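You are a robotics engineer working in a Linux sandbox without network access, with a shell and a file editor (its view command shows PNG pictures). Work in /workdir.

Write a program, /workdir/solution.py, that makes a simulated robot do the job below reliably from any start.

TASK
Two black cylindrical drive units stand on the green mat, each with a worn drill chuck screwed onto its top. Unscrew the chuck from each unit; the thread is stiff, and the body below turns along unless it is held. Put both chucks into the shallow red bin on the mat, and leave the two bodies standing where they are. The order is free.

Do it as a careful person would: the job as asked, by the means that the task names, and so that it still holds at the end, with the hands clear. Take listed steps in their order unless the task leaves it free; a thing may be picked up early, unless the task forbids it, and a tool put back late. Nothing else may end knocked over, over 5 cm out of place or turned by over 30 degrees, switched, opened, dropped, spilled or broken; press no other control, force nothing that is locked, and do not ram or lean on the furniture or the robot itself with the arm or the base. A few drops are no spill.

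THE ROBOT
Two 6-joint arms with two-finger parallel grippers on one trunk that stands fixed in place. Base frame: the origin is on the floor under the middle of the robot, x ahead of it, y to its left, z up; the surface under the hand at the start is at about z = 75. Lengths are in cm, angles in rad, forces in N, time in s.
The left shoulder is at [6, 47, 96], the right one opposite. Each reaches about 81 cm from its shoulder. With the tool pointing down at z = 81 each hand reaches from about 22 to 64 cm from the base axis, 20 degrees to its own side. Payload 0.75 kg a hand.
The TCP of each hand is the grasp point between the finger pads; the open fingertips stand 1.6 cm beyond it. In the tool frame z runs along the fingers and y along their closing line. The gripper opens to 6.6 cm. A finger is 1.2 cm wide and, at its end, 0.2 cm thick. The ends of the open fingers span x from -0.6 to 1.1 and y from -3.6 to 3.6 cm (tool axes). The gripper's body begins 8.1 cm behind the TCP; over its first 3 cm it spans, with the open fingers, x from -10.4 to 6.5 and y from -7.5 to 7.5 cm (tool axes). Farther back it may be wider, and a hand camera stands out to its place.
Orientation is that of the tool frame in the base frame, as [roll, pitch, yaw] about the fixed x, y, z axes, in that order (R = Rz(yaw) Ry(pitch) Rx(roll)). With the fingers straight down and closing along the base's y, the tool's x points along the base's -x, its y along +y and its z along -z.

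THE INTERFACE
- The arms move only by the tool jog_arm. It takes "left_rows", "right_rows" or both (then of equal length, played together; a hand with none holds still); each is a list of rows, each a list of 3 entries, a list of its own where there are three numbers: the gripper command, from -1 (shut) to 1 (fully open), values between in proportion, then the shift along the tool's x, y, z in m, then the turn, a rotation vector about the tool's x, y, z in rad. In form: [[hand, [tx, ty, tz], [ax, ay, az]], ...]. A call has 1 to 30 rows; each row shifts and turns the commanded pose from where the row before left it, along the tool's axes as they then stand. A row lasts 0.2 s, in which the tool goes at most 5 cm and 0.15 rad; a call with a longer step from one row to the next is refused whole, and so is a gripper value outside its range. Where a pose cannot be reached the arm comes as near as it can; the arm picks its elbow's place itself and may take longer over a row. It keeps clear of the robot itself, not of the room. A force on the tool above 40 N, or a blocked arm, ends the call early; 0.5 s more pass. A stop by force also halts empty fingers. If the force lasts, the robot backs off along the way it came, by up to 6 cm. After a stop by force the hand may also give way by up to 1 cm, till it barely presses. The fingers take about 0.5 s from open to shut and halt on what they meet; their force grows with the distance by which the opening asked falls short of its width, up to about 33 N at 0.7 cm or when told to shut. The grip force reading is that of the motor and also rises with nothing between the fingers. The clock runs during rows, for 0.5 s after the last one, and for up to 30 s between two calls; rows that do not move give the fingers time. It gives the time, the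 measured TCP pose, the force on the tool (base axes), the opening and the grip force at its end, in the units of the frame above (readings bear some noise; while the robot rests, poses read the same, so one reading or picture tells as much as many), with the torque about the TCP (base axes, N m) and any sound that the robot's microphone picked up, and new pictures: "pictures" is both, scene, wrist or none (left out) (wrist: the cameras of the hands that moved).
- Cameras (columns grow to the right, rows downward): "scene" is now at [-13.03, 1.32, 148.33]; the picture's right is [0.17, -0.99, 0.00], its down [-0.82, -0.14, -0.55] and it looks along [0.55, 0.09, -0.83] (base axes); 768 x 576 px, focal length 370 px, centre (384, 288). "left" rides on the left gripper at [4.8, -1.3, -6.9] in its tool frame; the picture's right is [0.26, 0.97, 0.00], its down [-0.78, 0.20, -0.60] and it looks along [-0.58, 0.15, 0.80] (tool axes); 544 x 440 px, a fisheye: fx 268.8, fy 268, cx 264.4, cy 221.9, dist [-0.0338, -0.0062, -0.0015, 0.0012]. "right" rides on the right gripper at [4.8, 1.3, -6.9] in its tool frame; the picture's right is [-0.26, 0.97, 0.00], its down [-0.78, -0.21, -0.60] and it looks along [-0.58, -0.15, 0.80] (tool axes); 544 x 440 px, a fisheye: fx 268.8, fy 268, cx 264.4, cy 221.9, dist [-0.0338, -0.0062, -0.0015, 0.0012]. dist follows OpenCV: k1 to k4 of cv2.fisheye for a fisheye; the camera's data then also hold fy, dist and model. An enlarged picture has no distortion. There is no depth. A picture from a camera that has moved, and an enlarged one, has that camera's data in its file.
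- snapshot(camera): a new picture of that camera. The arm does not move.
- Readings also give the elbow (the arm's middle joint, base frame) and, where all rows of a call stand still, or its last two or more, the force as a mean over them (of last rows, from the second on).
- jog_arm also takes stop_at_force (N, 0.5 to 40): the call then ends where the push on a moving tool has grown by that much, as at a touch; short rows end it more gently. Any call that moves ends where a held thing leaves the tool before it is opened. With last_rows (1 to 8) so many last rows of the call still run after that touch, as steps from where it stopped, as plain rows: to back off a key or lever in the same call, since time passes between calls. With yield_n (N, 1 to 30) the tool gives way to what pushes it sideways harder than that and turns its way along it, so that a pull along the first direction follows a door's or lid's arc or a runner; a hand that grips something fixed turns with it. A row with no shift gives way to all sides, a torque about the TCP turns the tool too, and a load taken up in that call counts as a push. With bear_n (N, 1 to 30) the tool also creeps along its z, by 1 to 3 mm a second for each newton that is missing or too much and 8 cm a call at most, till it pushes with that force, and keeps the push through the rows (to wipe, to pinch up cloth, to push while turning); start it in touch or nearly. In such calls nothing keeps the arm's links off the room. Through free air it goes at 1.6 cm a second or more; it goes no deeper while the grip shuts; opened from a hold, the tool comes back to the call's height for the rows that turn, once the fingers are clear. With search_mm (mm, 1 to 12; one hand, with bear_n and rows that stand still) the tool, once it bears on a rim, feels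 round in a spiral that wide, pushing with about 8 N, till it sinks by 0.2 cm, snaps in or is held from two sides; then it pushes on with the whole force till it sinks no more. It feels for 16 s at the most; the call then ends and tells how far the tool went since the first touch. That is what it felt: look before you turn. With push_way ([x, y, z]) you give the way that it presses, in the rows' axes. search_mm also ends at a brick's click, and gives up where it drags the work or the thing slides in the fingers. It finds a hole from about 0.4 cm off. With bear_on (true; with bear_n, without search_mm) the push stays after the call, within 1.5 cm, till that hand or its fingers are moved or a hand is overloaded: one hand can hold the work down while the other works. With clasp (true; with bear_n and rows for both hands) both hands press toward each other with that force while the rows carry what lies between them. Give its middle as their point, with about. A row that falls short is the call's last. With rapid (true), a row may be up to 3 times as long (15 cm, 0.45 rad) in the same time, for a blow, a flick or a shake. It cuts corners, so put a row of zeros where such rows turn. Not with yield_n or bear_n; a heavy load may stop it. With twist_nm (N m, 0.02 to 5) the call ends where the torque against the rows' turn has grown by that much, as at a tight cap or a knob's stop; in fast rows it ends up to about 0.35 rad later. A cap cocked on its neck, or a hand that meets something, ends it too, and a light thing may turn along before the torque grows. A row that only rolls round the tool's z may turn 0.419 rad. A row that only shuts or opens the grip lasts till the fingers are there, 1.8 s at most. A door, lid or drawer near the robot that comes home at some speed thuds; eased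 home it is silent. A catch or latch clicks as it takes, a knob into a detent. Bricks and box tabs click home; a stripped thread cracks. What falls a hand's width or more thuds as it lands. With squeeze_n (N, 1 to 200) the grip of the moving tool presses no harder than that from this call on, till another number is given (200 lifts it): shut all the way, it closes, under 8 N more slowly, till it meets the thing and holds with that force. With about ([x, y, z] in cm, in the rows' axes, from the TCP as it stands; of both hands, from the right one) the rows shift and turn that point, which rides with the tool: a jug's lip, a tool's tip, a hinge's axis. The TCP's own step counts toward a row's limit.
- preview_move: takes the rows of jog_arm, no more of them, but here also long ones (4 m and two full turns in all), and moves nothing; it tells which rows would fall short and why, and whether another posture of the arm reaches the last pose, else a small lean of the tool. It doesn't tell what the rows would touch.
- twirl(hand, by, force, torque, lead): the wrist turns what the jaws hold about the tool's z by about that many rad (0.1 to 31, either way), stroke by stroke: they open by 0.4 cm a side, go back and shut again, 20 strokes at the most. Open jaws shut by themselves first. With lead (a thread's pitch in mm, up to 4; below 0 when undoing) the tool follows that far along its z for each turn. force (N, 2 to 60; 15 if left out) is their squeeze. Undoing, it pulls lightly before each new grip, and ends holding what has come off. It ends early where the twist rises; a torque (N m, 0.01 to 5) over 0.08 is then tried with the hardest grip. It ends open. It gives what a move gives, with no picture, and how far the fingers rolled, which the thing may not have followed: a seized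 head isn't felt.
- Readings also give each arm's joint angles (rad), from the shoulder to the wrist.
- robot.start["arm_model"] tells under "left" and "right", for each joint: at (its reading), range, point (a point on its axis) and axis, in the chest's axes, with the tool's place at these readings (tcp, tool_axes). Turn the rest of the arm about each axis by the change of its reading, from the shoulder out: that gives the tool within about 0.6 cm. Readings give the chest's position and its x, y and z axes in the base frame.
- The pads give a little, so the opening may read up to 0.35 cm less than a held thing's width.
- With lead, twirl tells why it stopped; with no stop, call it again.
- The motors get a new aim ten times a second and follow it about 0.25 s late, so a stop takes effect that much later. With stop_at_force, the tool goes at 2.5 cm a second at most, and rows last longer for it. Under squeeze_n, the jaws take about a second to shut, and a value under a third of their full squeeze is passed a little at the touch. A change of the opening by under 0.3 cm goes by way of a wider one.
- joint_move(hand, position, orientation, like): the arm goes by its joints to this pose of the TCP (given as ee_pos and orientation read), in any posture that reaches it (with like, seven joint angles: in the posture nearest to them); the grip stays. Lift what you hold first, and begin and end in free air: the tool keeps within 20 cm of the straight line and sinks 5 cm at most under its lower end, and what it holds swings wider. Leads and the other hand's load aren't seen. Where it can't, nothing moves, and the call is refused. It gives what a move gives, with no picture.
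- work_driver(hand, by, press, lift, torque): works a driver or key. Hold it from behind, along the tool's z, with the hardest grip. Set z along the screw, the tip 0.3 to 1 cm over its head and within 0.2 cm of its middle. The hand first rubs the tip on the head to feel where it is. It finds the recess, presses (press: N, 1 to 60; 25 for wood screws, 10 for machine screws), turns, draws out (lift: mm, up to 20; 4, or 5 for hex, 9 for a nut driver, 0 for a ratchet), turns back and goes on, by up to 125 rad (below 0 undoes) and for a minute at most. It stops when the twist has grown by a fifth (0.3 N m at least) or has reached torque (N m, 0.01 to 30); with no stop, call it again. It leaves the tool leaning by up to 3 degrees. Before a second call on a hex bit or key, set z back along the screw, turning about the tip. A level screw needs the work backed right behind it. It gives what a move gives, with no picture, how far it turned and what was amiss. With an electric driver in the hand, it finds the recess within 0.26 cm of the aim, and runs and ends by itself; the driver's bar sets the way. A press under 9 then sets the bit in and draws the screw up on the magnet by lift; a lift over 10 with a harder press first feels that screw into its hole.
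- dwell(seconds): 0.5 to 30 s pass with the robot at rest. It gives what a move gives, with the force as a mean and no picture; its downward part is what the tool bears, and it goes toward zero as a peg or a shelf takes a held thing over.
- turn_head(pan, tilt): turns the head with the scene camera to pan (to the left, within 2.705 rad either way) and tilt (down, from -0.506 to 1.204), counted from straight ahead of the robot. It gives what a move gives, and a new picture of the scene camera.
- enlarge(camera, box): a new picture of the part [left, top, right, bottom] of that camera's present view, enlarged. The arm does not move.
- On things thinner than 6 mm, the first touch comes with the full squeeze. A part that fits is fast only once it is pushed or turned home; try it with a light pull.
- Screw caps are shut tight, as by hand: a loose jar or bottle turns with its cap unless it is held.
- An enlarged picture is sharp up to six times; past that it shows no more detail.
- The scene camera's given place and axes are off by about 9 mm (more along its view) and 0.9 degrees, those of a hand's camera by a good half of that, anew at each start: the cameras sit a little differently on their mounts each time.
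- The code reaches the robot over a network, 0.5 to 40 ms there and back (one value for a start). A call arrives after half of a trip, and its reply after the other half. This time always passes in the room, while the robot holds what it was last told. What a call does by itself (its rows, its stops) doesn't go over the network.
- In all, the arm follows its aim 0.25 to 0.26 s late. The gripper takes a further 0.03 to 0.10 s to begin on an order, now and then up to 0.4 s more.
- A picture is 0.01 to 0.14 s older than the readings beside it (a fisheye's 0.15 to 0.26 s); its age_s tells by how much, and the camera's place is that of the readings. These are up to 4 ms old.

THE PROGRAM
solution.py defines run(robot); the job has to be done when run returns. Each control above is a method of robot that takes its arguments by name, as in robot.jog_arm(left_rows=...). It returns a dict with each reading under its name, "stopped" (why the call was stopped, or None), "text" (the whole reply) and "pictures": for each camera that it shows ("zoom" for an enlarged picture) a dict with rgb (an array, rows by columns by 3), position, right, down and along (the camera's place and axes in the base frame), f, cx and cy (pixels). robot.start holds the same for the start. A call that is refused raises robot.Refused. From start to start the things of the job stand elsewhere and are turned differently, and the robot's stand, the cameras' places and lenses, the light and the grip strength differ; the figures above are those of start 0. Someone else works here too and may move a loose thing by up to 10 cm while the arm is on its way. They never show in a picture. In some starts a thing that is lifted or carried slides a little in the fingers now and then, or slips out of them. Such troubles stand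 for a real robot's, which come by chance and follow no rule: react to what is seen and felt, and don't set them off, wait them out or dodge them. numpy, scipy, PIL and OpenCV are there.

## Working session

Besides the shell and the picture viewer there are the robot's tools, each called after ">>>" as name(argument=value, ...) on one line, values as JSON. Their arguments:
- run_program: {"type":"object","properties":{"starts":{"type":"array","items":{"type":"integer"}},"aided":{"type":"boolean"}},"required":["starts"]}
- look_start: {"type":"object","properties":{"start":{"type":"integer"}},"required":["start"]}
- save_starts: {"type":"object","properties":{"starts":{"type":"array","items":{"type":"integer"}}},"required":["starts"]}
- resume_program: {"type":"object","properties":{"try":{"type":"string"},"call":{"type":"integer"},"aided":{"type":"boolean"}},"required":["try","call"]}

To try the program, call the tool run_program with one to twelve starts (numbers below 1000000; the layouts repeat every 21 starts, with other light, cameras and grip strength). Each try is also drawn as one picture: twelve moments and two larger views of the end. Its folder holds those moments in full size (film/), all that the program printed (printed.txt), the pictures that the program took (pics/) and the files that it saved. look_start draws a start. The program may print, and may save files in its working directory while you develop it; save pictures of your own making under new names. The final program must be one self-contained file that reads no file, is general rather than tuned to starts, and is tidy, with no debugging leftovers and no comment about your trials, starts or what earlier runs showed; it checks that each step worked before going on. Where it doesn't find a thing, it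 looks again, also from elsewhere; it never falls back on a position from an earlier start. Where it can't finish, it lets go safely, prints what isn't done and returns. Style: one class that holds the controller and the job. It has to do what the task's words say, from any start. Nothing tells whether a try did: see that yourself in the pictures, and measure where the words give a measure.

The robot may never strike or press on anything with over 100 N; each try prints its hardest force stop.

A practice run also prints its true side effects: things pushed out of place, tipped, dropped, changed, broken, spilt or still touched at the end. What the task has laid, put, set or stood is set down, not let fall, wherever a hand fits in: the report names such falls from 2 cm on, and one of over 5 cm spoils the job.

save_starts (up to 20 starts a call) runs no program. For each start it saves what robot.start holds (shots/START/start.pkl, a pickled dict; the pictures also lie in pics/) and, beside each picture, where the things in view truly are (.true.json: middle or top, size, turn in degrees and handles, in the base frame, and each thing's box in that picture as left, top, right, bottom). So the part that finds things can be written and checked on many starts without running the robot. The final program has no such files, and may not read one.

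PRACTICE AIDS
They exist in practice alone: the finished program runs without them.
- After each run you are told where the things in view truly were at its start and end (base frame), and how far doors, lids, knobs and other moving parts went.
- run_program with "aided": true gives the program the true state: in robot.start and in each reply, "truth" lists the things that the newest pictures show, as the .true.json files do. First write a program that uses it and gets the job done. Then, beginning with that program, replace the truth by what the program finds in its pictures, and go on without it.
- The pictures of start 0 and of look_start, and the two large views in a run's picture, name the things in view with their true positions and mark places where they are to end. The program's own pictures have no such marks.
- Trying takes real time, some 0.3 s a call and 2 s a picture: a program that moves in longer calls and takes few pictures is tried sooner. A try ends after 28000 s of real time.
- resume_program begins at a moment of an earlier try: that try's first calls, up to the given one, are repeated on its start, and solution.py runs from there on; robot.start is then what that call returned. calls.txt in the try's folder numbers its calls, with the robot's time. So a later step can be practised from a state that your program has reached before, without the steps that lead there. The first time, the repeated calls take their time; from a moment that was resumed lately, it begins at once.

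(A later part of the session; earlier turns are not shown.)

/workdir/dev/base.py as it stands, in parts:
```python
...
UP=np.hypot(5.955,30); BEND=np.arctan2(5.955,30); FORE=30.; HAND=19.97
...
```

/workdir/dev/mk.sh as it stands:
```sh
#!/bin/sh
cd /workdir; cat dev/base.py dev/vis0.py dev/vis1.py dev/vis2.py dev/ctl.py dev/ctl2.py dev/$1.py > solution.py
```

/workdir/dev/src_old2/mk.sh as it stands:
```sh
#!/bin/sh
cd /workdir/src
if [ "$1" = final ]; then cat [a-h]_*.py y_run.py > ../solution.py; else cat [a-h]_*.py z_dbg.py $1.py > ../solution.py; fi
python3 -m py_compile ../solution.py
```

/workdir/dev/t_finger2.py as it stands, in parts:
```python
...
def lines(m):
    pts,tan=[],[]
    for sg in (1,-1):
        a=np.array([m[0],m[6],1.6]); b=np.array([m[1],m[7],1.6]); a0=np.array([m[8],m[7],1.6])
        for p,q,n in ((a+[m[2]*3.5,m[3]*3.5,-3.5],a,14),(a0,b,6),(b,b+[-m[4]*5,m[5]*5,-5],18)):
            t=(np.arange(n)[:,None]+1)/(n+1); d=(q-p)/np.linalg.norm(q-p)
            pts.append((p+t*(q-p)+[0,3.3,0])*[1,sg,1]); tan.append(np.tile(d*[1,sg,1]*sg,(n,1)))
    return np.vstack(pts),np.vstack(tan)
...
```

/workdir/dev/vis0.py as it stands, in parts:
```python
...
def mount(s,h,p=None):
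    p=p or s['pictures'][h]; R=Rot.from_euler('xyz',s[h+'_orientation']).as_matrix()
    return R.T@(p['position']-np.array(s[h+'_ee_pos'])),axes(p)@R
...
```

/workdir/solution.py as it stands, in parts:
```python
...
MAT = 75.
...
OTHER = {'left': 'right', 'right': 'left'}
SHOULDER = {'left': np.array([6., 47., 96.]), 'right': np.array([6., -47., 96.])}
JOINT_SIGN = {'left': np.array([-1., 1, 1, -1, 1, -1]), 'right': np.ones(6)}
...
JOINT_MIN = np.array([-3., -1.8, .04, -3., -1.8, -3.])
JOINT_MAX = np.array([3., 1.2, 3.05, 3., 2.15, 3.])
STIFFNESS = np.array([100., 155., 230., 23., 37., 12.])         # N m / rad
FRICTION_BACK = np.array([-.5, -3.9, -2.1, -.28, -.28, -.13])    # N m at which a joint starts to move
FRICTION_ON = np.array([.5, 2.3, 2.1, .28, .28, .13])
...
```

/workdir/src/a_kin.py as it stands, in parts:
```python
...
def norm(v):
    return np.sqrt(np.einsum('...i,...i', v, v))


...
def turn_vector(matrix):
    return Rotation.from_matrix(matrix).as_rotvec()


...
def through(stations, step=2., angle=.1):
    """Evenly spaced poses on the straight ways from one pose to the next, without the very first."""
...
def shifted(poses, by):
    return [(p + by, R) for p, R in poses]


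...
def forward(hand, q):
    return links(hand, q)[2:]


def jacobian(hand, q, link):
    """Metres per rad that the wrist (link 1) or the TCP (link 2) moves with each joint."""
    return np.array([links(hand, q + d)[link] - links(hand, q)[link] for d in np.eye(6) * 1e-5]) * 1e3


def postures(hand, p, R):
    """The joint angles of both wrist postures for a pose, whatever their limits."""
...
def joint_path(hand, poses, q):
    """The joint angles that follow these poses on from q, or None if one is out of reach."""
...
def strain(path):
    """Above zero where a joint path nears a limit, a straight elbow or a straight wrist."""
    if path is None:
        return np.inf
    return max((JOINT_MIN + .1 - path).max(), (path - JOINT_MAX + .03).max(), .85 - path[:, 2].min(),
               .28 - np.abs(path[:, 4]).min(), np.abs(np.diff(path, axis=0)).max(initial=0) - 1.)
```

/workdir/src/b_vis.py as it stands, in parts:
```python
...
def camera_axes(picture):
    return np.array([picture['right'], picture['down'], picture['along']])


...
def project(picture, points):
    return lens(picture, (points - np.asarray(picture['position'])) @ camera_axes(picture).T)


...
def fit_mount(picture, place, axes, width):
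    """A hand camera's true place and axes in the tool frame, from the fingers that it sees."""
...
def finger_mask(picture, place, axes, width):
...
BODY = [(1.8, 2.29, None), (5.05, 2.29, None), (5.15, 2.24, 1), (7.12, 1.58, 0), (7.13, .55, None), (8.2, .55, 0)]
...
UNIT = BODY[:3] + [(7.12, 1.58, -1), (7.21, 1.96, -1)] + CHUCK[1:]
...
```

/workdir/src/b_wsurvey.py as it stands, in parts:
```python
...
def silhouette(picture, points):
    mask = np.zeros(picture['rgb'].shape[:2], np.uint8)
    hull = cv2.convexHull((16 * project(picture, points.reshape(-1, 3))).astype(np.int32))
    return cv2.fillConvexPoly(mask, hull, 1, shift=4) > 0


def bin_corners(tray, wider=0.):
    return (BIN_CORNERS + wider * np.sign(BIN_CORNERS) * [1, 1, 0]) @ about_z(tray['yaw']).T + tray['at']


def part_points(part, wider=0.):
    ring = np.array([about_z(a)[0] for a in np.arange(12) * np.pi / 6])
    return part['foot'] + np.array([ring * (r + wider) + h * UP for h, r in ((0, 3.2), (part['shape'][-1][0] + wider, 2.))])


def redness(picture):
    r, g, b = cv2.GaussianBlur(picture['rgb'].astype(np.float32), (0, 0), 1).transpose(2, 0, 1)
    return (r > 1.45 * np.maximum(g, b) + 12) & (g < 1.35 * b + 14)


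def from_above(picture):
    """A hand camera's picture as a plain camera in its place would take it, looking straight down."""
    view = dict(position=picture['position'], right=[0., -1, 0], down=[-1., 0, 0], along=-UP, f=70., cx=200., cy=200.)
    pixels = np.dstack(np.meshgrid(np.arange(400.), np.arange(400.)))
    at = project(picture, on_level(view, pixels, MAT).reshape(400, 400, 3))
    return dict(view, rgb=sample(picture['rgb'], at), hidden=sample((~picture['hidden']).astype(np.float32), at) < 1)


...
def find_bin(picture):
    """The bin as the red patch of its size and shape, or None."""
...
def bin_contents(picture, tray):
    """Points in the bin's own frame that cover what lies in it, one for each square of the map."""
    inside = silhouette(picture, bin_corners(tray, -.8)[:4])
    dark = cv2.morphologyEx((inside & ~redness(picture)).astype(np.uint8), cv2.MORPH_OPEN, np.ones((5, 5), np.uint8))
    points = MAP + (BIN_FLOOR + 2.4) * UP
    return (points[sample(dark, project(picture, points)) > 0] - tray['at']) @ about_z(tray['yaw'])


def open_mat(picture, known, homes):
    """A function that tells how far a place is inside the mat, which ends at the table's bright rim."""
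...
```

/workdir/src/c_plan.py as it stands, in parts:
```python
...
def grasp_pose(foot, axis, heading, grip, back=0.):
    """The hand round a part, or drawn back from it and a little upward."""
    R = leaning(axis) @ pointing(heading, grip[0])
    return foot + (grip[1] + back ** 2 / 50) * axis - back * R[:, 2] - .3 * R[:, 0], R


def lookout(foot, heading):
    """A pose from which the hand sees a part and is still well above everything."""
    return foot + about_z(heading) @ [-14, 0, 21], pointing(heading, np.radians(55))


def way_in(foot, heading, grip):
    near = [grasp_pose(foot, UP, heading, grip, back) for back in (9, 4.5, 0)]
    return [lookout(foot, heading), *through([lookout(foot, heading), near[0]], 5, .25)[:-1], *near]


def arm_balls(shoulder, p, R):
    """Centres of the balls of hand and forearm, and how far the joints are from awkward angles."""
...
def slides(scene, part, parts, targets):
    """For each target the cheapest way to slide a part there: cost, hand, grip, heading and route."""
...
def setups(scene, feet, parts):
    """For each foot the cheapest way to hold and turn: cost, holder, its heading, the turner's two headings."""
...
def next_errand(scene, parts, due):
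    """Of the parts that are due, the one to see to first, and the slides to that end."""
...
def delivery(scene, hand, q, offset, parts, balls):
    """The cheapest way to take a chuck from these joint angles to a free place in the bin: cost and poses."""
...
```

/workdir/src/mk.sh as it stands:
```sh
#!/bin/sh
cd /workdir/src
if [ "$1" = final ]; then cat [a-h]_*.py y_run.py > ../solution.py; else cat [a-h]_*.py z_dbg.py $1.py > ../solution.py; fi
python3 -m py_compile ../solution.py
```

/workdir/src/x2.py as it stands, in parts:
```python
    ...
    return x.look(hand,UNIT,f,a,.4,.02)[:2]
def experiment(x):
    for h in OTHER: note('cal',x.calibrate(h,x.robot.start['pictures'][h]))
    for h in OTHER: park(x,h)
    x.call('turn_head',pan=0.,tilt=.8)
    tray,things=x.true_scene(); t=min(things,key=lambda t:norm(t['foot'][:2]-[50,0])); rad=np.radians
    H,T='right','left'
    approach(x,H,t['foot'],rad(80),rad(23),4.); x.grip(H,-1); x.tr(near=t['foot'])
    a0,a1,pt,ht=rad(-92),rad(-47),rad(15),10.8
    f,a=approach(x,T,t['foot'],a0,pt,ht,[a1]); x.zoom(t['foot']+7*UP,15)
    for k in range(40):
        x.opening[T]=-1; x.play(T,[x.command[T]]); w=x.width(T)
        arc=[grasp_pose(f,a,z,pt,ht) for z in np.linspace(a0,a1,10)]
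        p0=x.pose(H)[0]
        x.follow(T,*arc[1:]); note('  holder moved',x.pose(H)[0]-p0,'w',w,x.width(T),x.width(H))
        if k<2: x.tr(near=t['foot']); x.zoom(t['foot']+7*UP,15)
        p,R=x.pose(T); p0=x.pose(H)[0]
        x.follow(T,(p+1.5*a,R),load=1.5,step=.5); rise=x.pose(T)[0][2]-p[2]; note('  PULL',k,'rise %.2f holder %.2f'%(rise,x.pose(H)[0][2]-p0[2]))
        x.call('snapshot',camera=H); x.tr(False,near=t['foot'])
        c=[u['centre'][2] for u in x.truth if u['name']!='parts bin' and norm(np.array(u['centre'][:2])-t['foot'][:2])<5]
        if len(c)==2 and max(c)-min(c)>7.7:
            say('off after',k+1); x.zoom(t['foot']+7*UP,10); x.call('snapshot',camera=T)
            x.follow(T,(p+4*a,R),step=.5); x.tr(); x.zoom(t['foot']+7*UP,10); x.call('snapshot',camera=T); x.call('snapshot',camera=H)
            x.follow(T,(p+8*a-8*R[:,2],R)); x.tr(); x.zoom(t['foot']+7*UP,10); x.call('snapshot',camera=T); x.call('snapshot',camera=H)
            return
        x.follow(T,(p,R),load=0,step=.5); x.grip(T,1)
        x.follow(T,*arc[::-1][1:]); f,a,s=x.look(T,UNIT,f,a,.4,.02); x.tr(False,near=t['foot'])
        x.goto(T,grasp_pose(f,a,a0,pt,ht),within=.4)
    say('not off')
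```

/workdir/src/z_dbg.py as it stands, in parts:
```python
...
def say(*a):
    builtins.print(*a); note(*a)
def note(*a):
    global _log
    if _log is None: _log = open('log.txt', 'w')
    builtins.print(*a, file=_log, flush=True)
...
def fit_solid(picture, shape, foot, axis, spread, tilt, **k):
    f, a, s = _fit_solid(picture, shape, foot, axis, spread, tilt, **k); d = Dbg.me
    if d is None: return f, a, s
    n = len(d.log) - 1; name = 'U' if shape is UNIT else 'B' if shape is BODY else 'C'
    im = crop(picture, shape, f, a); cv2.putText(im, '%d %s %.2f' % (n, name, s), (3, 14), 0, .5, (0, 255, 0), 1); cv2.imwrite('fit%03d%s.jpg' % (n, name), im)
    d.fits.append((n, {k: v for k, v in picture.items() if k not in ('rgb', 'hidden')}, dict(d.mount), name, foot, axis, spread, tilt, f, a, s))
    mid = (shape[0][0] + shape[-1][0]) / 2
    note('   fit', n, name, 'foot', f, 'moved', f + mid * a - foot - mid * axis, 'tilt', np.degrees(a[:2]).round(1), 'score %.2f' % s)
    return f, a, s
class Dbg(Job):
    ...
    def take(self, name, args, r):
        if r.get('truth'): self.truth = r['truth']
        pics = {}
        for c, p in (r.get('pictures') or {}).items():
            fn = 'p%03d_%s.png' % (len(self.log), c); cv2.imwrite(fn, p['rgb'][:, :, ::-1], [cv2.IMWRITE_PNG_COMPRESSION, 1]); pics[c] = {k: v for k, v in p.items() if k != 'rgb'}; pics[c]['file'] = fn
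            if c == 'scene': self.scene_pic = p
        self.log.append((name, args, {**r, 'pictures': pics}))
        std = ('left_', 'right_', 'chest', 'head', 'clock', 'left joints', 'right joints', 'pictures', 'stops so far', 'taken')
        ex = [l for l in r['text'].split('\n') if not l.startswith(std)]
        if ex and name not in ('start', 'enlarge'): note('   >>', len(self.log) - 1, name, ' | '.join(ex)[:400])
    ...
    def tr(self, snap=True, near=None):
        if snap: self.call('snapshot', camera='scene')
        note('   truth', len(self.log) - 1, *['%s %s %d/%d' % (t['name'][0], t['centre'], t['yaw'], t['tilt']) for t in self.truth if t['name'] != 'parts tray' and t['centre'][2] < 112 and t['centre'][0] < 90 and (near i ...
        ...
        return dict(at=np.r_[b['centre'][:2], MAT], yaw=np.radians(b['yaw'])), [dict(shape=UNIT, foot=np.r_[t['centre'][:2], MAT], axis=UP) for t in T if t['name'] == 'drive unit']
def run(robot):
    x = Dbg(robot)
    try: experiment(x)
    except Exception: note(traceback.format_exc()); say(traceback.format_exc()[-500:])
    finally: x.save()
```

```bash
cd /workdir; cat > src/d_ctl.py <<'EOF'


# ---------------------------------------------------------------- the robot and its job

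PARK = {hand: np.array([.1 * side, -.35, 1.7, 0, 1.5, 0]) for hand, side in SIDE.items()}
VIEWS = [(0., .8), (.3, .9), (-.3, .9)]         # pan and tilt of the head
SEEN = .2                                       # least score of a part that is really there
HOLDING = 3.2, 5.                               # opening of jaws that hold a part
PATIENCE = 10                                   # steps that may fail before the rest of the work is given up


class Job:
    def __init__(self, robot):
        self.robot, self.state = robot, robot.start
        self.command = {hand: self.pose(hand) for hand in SIDE}
        self.opening = {hand: 1. for hand in SIDE}
        self.load = {hand: 0. for hand in SIDE}
        self.trail = {hand: [] for hand in SIDE}                # the poses by which a hand came from free air
        self.offset = {hand: np.zeros(3) for hand in SIDE}      # from where the head sees a thing to where a hand finds it
        self.scene = dict(shoulder=dict(SHOULDER), failed=[])
        self.mount, self.parts, self.carrier, self.failures = {}, [], None, 0

    # ------------------------------------------------------------ readings

    def call(self, name, **arguments):
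        reply = getattr(self.robot, name)(**arguments)
        if 'left_ee_pos' in reply:
            self.state = reply
        return reply

    def pose(self, hand):
        return np.array(self.state[hand + '_ee_pos']), Rotation.from_euler('xyz', self.state[hand + '_orientation']).as_matrix()

    def joints(self, hand):
        return np.delete(self.state[hand + '_joint angles'], 2) * JOINT_SIGN[hand]

    def width(self, hand):
        return self.state[hand + '_grip_width']

    def holds(self, hand):
        return self.opening[hand] < 0 and HOLDING[0] < self.width(hand) < HOLDING[1]

    @staticmethod
    def check(condition, trouble):
        if not condition:
            raise RuntimeError(trouble)

    # ------------------------------------------------------------ moving

    def play(self, hand, poses):
        """Command these poses, one a row or slower.  Tells whether the arm went through unstopped."""
        poses = [self.command[hand], *through([self.command[hand], *poses], 4.8, .145)]
        rows = [[self.opening[hand], (R.T @ (P - p) / 100).tolist(), turn_vector(R.T @ Q).tolist()]
                for (p, R), (P, Q) in zip(poses, poses[1:])]
        for first in range(0, len(rows), 30):
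            reply = self.call('jog_arm', **{hand + '_rows': rows[first:first + 30]})
            if reply['stopped'] or 'now the measured' in reply['text']:
                self.command[hand] = self.pose(hand)
                return False
        self.command[hand] = poses[-1]
        return True

    def glide(self, hand, path, load=None):
        """Follow joint angles, each joint led by its friction and by a load (N), and end with the joints at ease."""
        q = self.joints(hand)
        load = self.load[hand] if load is None else load
        at_wrist = jacobian(hand, q, 1)
        lead = -at_wrist @ (self.state[hand + '_ft_force'] + load * UP) / STIFFNESS
        commanded = joint_path(hand, [self.command[hand]], q)
        ease = (0 if commanded is None else commanded[0] - q) - lead
        ease += (jacobian(hand, q, 2) - at_wrist) @ UP * (load - self.load[hand]) / STIFFNESS
        self.load[hand] = load
        back, on = (np.array([FRICTION_BACK, FRICTION_ON]) + np.outer([-.03, .2], [0, 1, 0, 0, 0, 0]) * load) / STIFFNESS
        poses = []
        for goal in path:
            d, q = 10 * (goal - q), goal
            lead = np.where(d > 0, np.maximum(lead, np.minimum(on, lead + d)), np.minimum(lead, np.maximum(back, lead + d)))
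            poses.append(forward(hand, q + ease + lead))
        return self.play(hand, poses + poses[-1:] * 2 + [forward(hand, q + ease)])

    def follow(self, hand, *stations, step=2., load=None):
        """Go through these poses in straight lines."""
        path = joint_path(hand, through([self.pose(hand), *stations], step), self.joints(hand))
        self.check(path is not None and (np.abs(path - path.clip(JOINT_MIN, JOINT_MAX)) < .03).all(), 'a pose is out of reach')
        return self.glide(hand, path, load)

    def goto(self, hand, *stations, within=.3, **options):
        """Like follow, and then correct till the hand is at the last pose."""
        for _ in range(4):
            done = self.follow(hand, *stations, **options)
            p, R = self.pose(hand)
            misses = [max(norm(P - p), 12 * norm(turn_vector(R.T @ Q))) for P, Q in stations]
            if misses[-1] < within:
                return
            stations = stations[-1 if done else np.argmin(misses):]
        self.check(misses[-1] < within + 1, f'the {hand} hand does not get to its pose')

    def travel(self, hand, q):
        """Change posture in free air."""
        p, R = forward(hand, q)
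        for _ in range(3):
            reply = self.call('joint_move', hand=hand, position=p.tolist(), like=np.insert(q * JOINT_SIGN[hand], 2, 0).tolist(),
                              orientation=Rotation.from_matrix(R).as_euler('xyz').tolist())
            self.command[hand] = self.pose(hand) if reply['stopped'] else (p, R)
            if not reply['stopped']:
                return
        raise RuntimeError(f'the {hand} arm is stopped on its way')

    def grip(self, hand, opening):
        self.opening[hand] = opening
        self.play(hand, [self.command[hand]])

    def advance(self, hand, *stations, **options):
        """Go on, and note the way back."""
        self.trail[hand] += [self.pose(hand), *stations[:-1]]
        self.goto(hand, *stations, **options)

    def withdraw(self, hand):
        """Let go of all but a loose chuck, leave the way the hand came, and park it out of the head's view."""
        if self.carrier == hand and not self.holds(hand):
            self.carrier = None
        if self.carrier != hand and self.opening[hand] < 0:
            self.glide(hand, [self.joints(hand)], 0.)
            self.grip(hand, 1.)
        way, self.trail[hand] = self.trail[hand][::-1], []
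        if way:
            try:
                self.goto(hand, *way, within=2.5, step=2.5)
            except RuntimeError:
                p, R = self.pose(hand)
                self.play(hand, through([(p, R), (p - 5 * R[:, 2], R), (np.r_[(p - 9 * R[:, 2])[:2], MAT + 21], R)]))
        if np.abs(self.joints(hand) - PARK[hand]).max() > .15:
            self.travel(hand, PARK[hand])
        if 0 < self.opening[hand] < 1:
            self.grip(hand, 1.)

    # ------------------------------------------------------------ looking

    def hand_picture(self, hand):
        """A picture with the camera's true place in the hand, and with the fingers marked as hidden."""
        picture, (p, R) = dict(self.call('snapshot', camera=hand)['pictures'][hand]), self.pose(hand)
        if self.mount.get(hand, [0])[-1] < .55 and self.opening[hand] == 1:
            found = fit_mount(picture, R.T @ (picture['position'] - p), camera_axes(picture) @ R, self.width(hand))
            self.mount[hand] = max(found, self.mount.get(hand, found), key=lambda mount: mount[-1])
        place, axes, _ = self.mount[hand]
        picture['position'] = p + R @ place
        picture['right'], picture['down'], picture['along'] = axes @ R.T
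        picture['hidden'] = finger_mask(picture, place, axes, self.width(hand))
        return picture

    def look(self, hand, shape, foot, axis, spread, tilt):
        foot, axis, score = fit_solid(self.hand_picture(hand), shape, foot, axis, spread, tilt)
        self.check(score > .6 * SEEN, f'the {hand} hand has lost sight of its part')
        return foot, axis

    def close_up(self, picture, point, half):
        """An enlargement of the head's picture that shows so many cm round a point."""
        at, size = project(picture, point), half * picture['f'] / norm(point - picture['position']) * np.array([4 / 3, 1])
        limit = np.array(picture['rgb'].shape[1::-1])
        at = at.clip(size, limit - size)
        return self.call('enlarge', camera='scene', box=np.r_[at - size, at + size].astype(int).tolist())['pictures']['zoom']

    def inspect(self, picture, foot, others):
        """The unit or bare body that stands within a few cm of this place, or None."""
        near = self.close_up(picture, foot + 6 * UP, 13)
        near['hidden'] = silhouette(near, bin_corners(self.scene['bin'], -.3)) & redness(near)
        fits = [(*fit_solid(near, shape, foot, UP, (1.5, 1.5, .01), .001), shape) for shape in (UNIT, BODY)]
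        at, _, score, shape = max(fits, key=lambda found: found[2])
        if score > SEEN and all(norm(at - other['foot']) > 3.5 for other in others):
            return dict(foot=at, shape=shape)

    def search(self, picture, shape, others):
        """A unit or body anywhere on the mat, other than these, or None."""
        picture = dict(picture, hidden=silhouette(picture, bin_corners(self.scene['bin'])))
        for other in others:
            picture['hidden'] |= silhouette(picture, part_points(other, -.3))
        for _ in range(3):
            foot = max((fit_solid(picture, shape, np.array([54., y, MAT]), UP, (11, 10, .01), .001, tries=8000)
                        for y in (-28, 0, 28)), key=lambda found: found[2])[0]
            part = self.inspect(self.view, foot, others)
            if part:
                return part
            picture['hidden'] |= silhouette(picture, part_points(dict(foot=foot, shape=shape), -.3))

    def survey(self):
        """Find the bin, what lies in it and both parts.  A part that someone else has moved has its place there."""
        for pan, tilt in VIEWS:
            self.view = self.call('turn_head', pan=pan, tilt=tilt)['pictures']['scene']
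            picture = self.close_up(self.view, np.array([50, 0, MAT]), 42)
            self.scene['bin'] = tray = find_bin(picture)
            if tray is None:
                continue
            found = [None, None]
            for i, part in enumerate(self.parts):
                found[i] = self.inspect(self.view, part['foot'], list(filter(None, found)))
            for i in range(2):
                found[i] = found[i] or self.search(picture, self.parts[i]['shape'] if self.parts else UNIT, list(filter(None, found)))
            if all(found):
                break
        else:
            raise RuntimeError('the bin and the two units are not all to be seen')
        self.scene['contents'] = bin_contents(picture, tray)
        if not self.parts:
            self.parts = [dict(part, home=part['foot']) for part in found]
            known = silhouette(picture, bin_corners(tray, 2))
            for part in found:
                known |= silhouette(picture, part_points(part, 2))
            self.scene['mat'] = open_mat(picture, known, np.array([part['foot'] for part in found]))
        for part, now in zip(self.parts, found):
            if not part.get('touched') and not self.astray(part) and norm(now['foot'] - part['foot']) > NEAR:
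                part['home'] = now['foot']
            part.update(now, touched=False)

    @staticmethod
    def astray(part):
        return norm(part['foot'] - part['home']) > NEAR

    def others(self, part):
        return [other for other in self.parts if other is not part]

    # ------------------------------------------------------------ handling

    def reach(self, hand, part, heading, grip, onward=()):
        """Bring the open hand round a part, guided by its camera.  Gives foot and axis as this hand finds them."""
        def easiest(postures_at_start):
            poses = through(shifted([*way_in(part['foot'], heading, grip), *onward], self.offset[hand]), 3)
            paths = [joint_path(hand, poses, q) for q in postures_at_start]
            self.check(min(map(strain, paths), default=np.inf) < .15, f'the part is out of the {hand} hand\'s reach')
            return np.argmin([max(strain(path), 0) + .01 * np.abs(path[:, 3]).max() for path in paths])

        self.scene['failed'].append((hand, heading, part['foot']))
        shape, expected = part['shape'], part['foot'] + self.offset[hand]
        options = postures(hand, *lookout(expected, heading))
        self.travel(hand, options[easiest(options)])
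        self.call('dwell', seconds=.5)
        picture = self.hand_picture(hand)
        foot, axis, score = fit_solid(picture, shape, expected, UP, (2.5, 2.5, 1.5), .05)
        beyond = fit_solid(picture, shape, foot + part['foot'] - self.others(part)[0]['foot'], axis, .7, .02)
        if beyond[2] > SEEN and norm(beyond[0] - expected) < 7:
            foot, axis, score = beyond
        self.check(score > SEEN and norm(foot - expected) < 7, f'the {hand} hand does not find its part')
        self.offset[hand] = foot - part['foot']
        self.scene['shoulder'][hand] = SHOULDER[hand] - self.offset[hand]
        easiest([self.joints(hand)])
        for back, spread in ((9, .9), (4.5, .6)):
            self.advance(hand, grasp_pose(foot, axis, heading, grip, back), within=.5)
            foot, axis = self.look(hand, shape, foot, axis, spread, .025)
        part['touched'] = True
        self.advance(hand, grasp_pose(foot, axis, heading, grip), step=1)
        return foot, axis

    def close(self, hand):
        self.grip(hand, -1.)
        self.check(self.holds(hand), f'the {hand} hand has no hold')

    def slide(self, part, target):
        """Slide a part over the mat without turning it."""
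        cost, *plan = slides(self.scene, part, self.others(part), target[None])[0]
        self.check(np.isfinite(cost), 'there is no way to slide a part')
        hand, grip, heading, route = plan
        self.reach(hand, part, heading, grip, [grasp_pose(at, UP, heading, grip) for at in route])
        self.close(hand)
        p, R = self.pose(hand)
        load = 1.2 if part['shape'] is BODY else 2.5 if grip[1] < 7 else 3.5
        ways = through([(p + at - part['foot'], R) for at in (part['foot'], *route[1:-1], target)], 1)
        for stretch in [ways[k:k + 7] for k in range(0, len(ways), 7)] + [ways[-1:]]:
            start = self.pose(hand)[0]
            self.follow(hand, *[(np.r_[at[:2], start[2] - .1], R) for at, _ in stretch], load=load)
            moved = self.pose(hand)[0] - start
            self.trail[hand] = shifted(self.trail[hand], moved)
            part['foot'] = part['foot'] + moved * [1, 1, 0]
            self.check(self.holds(hand) and norm((start + moved - stretch[-1][0])[:2]) < 2.5, 'a part does not slide along')
        self.lower(hand, 3.5)
        self.scene['failed'].pop()

    def lower(self, hand, most):
        """Go down till what the hand holds rests on something.  Tells whether it does."""
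        p, R = self.pose(hand)
        while (height := self.pose(hand)[0][2]) > p[2] - most:
            self.follow(hand, (np.r_[p[:2], height - 1.1], R), step=.6)
            if height - self.pose(hand)[0][2] < .55:
                return True
        return False

    def unscrew(self, part):
        """One hand holds the body; the other swings the chuck round its axis, stroke by stroke, till it lifts off."""
        cost, *plan = setups(self.scene, part['foot'][None], self.others(part))[0]
        self.check(np.isfinite(cost), 'the hands do not both get to the unit')
        holder, heading, (wide, narrow) = plan
        turner, swing = OTHER[holder], np.linspace(*sorted((wide, narrow)), 10)
        self.reach(holder, part, heading, HOLD_GRIP)
        self.close(holder)
        onward = [grasp_pose(part['foot'], UP, at, TURN_GRIP) for at in np.linspace(wide, narrow, 5)]
        foot, axis = self.reach(turner, part, wide, TURN_GRIP, onward)
        way_out, at = self.trail[turner] + [self.pose(turner)], wide
        for _ in range(int(5 * np.pi / abs(wide - narrow))):
            self.follow(turner, *[grasp_pose(foot, axis, back, TURN_GRIP) for back in np.linspace(at, swing[0], 10)])
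            self.trail[turner] = way_out + [grasp_pose(foot, axis, (wide + narrow) / 2, TURN_GRIP)]
            foot, axis = self.look(turner, UNIT, foot, axis, .4, .02)
            arc, at = [grasp_pose(foot, axis, on, TURN_GRIP) for on in swing], swing[-1]
            self.goto(turner, arc[0], within=.5)
            self.close(turner)
            self.follow(turner, *arc[1:])
            self.check(self.holds(holder), 'the body has left the hand')
            if self.lifts_off(turner, axis):
                del self.scene['failed'][-2:]
                self.carrier, self.trail[turner], part['shape'] = turner, [], BODY
                return
            self.grip(turner, 1.)
        raise RuntimeError('the chuck does not come off')

    def lifts_off(self, hand, axis):
        """Pull lightly on the chuck, and lift it clear of the spindle if it comes without the body."""
        def apart():
            return (self.pose(hand)[0] - self.pose(OTHER[hand])[0]) @ axis

        (p, R), before = self.pose(hand), apart()
        self.follow(hand, (p + 1.2 * axis, R), load=2., step=.5)
        if apart() - before > .5:
            self.follow(hand, (p + 4 * axis, R), step=.5)
            if apart() - before > 2.5:
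                return True
        self.follow(hand, (p, R), load=0., step=.5)
        return False

    def deliver(self, hand):
        """Take the chuck to a free place in the bin, set it down there and let go."""
        other = OTHER[hand]
        balls = np.c_[arm_balls(SHOULDER[other], *self.pose(other))[0] - self.offset[other], RADII]
        self.trail[hand] = [(np.r_[self.pose(hand)[0][:2], MAT + 21], self.pose(hand)[1])]
        for _ in range(3):
            cost, way = delivery(self.scene, hand, self.joints(hand), self.offset[hand], self.parts, balls)
            self.check(way, 'there is no way into the bin')
            self.trail[hand] = [(way[-1][0] + 17 * UP, way[-1][1])]
            self.goto(hand, *way[:-1], within=.8)
            self.check(self.holds(hand), 'the chuck has slipped out of the hand')
            shift = self.find_bin_below(hand)
            if norm(shift[:2]) < 3:
                break
        (p, R), here = way[-1], self.pose(hand)[0]
        self.advance(hand, (np.r_[(p + shift)[:2], here[2]], R), (p + shift + 2.5 * UP, R), within=.5)
        self.check(self.lower(hand, 6.5) and self.holds(hand), 'the chuck does not come to rest in the bin')
        self.glide(hand, [self.joints(hand)], 0.)
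        self.grip(hand, RELEASE)
        self.carrier = None

    def find_bin_below(self, hand):
        """Correct the hand's offset by its own view of the bin.  Gives the change."""
        picture, (p, R) = from_above(self.hand_picture(hand)), self.pose(hand)
        cv2.circle(picture['hidden'].view(np.uint8), project(picture, p).astype(int).tolist(), 45, 1, -1)
        expected = dict(self.scene['bin'], at=self.scene['bin']['at'] + self.offset[hand])
        tray, mismatch = fit_bin(picture, redness(picture), expected, 1)
        self.check(mismatch < .3 and abs(tray['yaw'] - expected['yaw']) < .25, 'the bin is not where it was')
        self.offset[hand] = tray['at'] - self.scene['bin']['at']
        return tray['at'] - expected['at']

    # ------------------------------------------------------------ the job

    def step(self):
        """Do what is next.  Tells whether anything was left to do."""
        if self.carrier:
            self.deliver(self.carrier)
            return True
        working = self.failures < PATIENCE and any(part['shape'] is UNIT for part in self.parts)
        due = (lambda part: part['shape'] is UNIT) if working else self.astray
        if not any(map(due, self.parts)):
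            return False
        cost, part, moves = next_errand(self.scene, self.parts, due)
        self.check(np.isfinite(cost), 'there is no room to work')
        if moves:
            self.slide(*moves[0])
        else:
            self.unscrew(part)
            self.deliver(self.carrier)
        return True

    def run(self):
        for _ in range(40):
            try:
                for hand in sorted(SIDE, key=lambda hand: -self.pose(hand)[0][2]):
                    self.withdraw(hand)
                self.survey()
                if not self.step():
                    break
            except (RuntimeError, self.robot.Refused) as trouble:
                print('Trying again:', trouble)
                self.failures += 1
                if self.failures > PATIENCE + 4:
                    break
EOF
python3 - <<'EOF'
s=open('/workdir/src/z_dbg.py').read()
s=s.replace("    if d is None: return f, a, s\n","    if d is None or np.max(spread) > 5: return f, a, s\n")
s=s.replace("cv2.imwrite('fit%03d%s.jpg' % (n, name), im)","cv2.imwrite('fit%03d%s%s.jpg' % (n, name, '' if not d.fits or d.fits[-1][0] != n else 'b'), im)")
s=s.replace("fn = 'p%03d_%s.png' % (len(self.log), c); cv2.imwrite(fn, p['rgb'][:, :, ::-1], [cv2.IMWRITE_PNG_COMPRESSION, 1])","fn = 'p%03d_%s.png' % (len(self.log), c); cv2.imwrite(fn, p['rgb'][:, :, ::-1], [cv2.IMWRITE_PNG_COMPRESSION, 3])")
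s=s.replace("def run(robot):\n",'''    def brief(self):
        return ' '.join('%s%s %d/%d' % (t['name'][0], t['centre'], t['yaw'], t['tilt']) for t in self.truth if t['name'] != 'parts tray' and t['centre'][2] < 112 and t['centre'][0] < 90)
    def survey(self):
        super().survey(); self.tr(False); b = self.scene['bin']
        note('SURVEY', len(self.log) - 1, 'bin', b['at'][:2], '%.0f' % np.degrees(b['yaw']), 'contents', len(self.scene['contents']), *[('U' if p['shape'] is UNIT else 'B', p['foot'][:2], p['home'][:2]) for p in self.parts])
    def take_truth(self): pass
    def slide(self, part, target):
        note('SLIDE', len(self.log) - 1, part['foot'][:2], target[:2]); super().slide(part, target)
        if self.truth: self.tr()
    def reach(self, hand, part, heading, grip, onward=()):
        note('REACH', len(self.log) - 1, hand, 'heading %.0f' % np.degrees(heading), 'pitch %.0f' % np.degrees(grip[0])); r = super().reach(hand, part, heading, grip, onward); note('  offset', self.offset[hand], r[0] - part['foot']); return r
    def close(self, hand):
        try: super().close(hand)
        finally: note('  closed', hand, self.width(hand))
    def lifts_off(self, hand, axis):
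        if self.truth: self.tr(False)
        r = super().lifts_off(hand, axis); note('  PULL', r); return r
    def unscrew(self, part):
        note('UNSCREW', len(self.log) - 1); super().unscrew(part)
    def deliver(self, hand):
        note('DELIVER', len(self.log) - 1); super().deliver(hand); self.tr()
    def check(self, condition, trouble):
        if not condition:
            say('TROUBLE', len(self.log) - 1, trouble); self.call('snapshot', camera='scene'); self.tr(False)
        super().check(condition, trouble)
_fit_bin = fit_bin
def fit_bin(picture, red, tray, rise):
    t, m = _fit_bin(picture, red, tray, rise); d = Dbg.me
    if d and rise:
        im = picture['rgb'][:, :, ::-1].copy(); im[picture['hidden']] //= 3; im[red & ~picture['hidden']] |= np.array([90, 0, 0], np.uint8)
        cv2.polylines(im, [cv2.convexHull(project(picture, bin_corners(t)).astype(np.int32))], True, (0, 255, 0)); cv2.imwrite('bin%03d.jpg' % (len(d.log) - 1), im)
        note('   binfit', t['at'] - tray['at'], '%.1f' % np.degrees(t['yaw'] - tray['yaw']), 'mismatch %.2f' % m)
    return t, m
print = note
def run(robot):
''')
open('/workdir/src/z_dbg.py','w').write(s)
open('/workdir/src/x3.py','w').write('''def experiment(x):
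    x.run(); say('end', len(x.log), 't%.0f' % x.state['clock'], 'cpu%.0f' % time.process_time())
''')
EOF
src/mk.sh x3
```

```text
(no output)
```

>>> run_program(starts=[5,2], aided=true)

```text
start 5: the program ran to its end; ended at 586 s after 325 calls; force stops 0; side effects: none; picture: runs/020_start5/film.png
truly, at the start (base frame, cm): drive unit middle [50.8, 1.0, 78.6], turned 44.0 degrees; keyless chuck middle [50.8, 1.0, 85.5], turned 44.0 degrees; parts bin middle [40.1, -23.6, 77.3], turned -53.0 degrees; drive unit middle [69.4, -23.4, 78.6], turned -26.0 degrees; keyless chuck middle [69.4, -23.4, 85.5], turned -26.0 degrees
truly, at the end (base frame, cm): drive unit middle [50.7, 1.4, 78.6], turned 47.0 degrees; keyless chuck middle [36.4, -18.4, 77.5], turned -151.0 degrees; parts bin middle [40.1, -23.7, 77.3], turned -53.0 degrees; drive unit middle [69.5, -23.4, 78.6], turned -25.0 degrees; keyless chuck middle [42.2, -27.0, 77.4], turned 17.0 degrees
end 326 t584 cpu101

start 2: the program ran to its end; ended at 629 s after 342 calls; force stops 0; side effects: none; picture: runs/020_start2/film.png
truly, at the start (base frame, cm): drive unit middle [54.6, 14.6, 78.6], turned -55.0 degrees; keyless chuck middle [54.6, 14.6, 85.5], turned -55.0 degrees; parts bin middle [40.9, 13.3, 77.2], turned -95.0 degrees; drive unit middle [55.9, -5.5, 78.6], turned -91.0 degrees; keyless chuck middle [55.9, -5.5, 85.5], turned -91.0 degrees
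truly, at the end (base frame, cm): drive unit middle [55.3, 14.9, 78.6], turned -57.0 degrees; keyless chuck middle [40.3, 18.2, 77.4], turned 130.0 degrees; parts bin middle [40.1, 13.3, 77.2], turned -99.0 degrees; drive unit middle [56.2, -5.8, 78.6], turned -96.0 degrees; keyless chuck middle [36.9, -0.4, 77.1], turned 175.0 degrees
TROUBLE 128 the left hand has lost sight of its part
end 343 t627 cpu116
```

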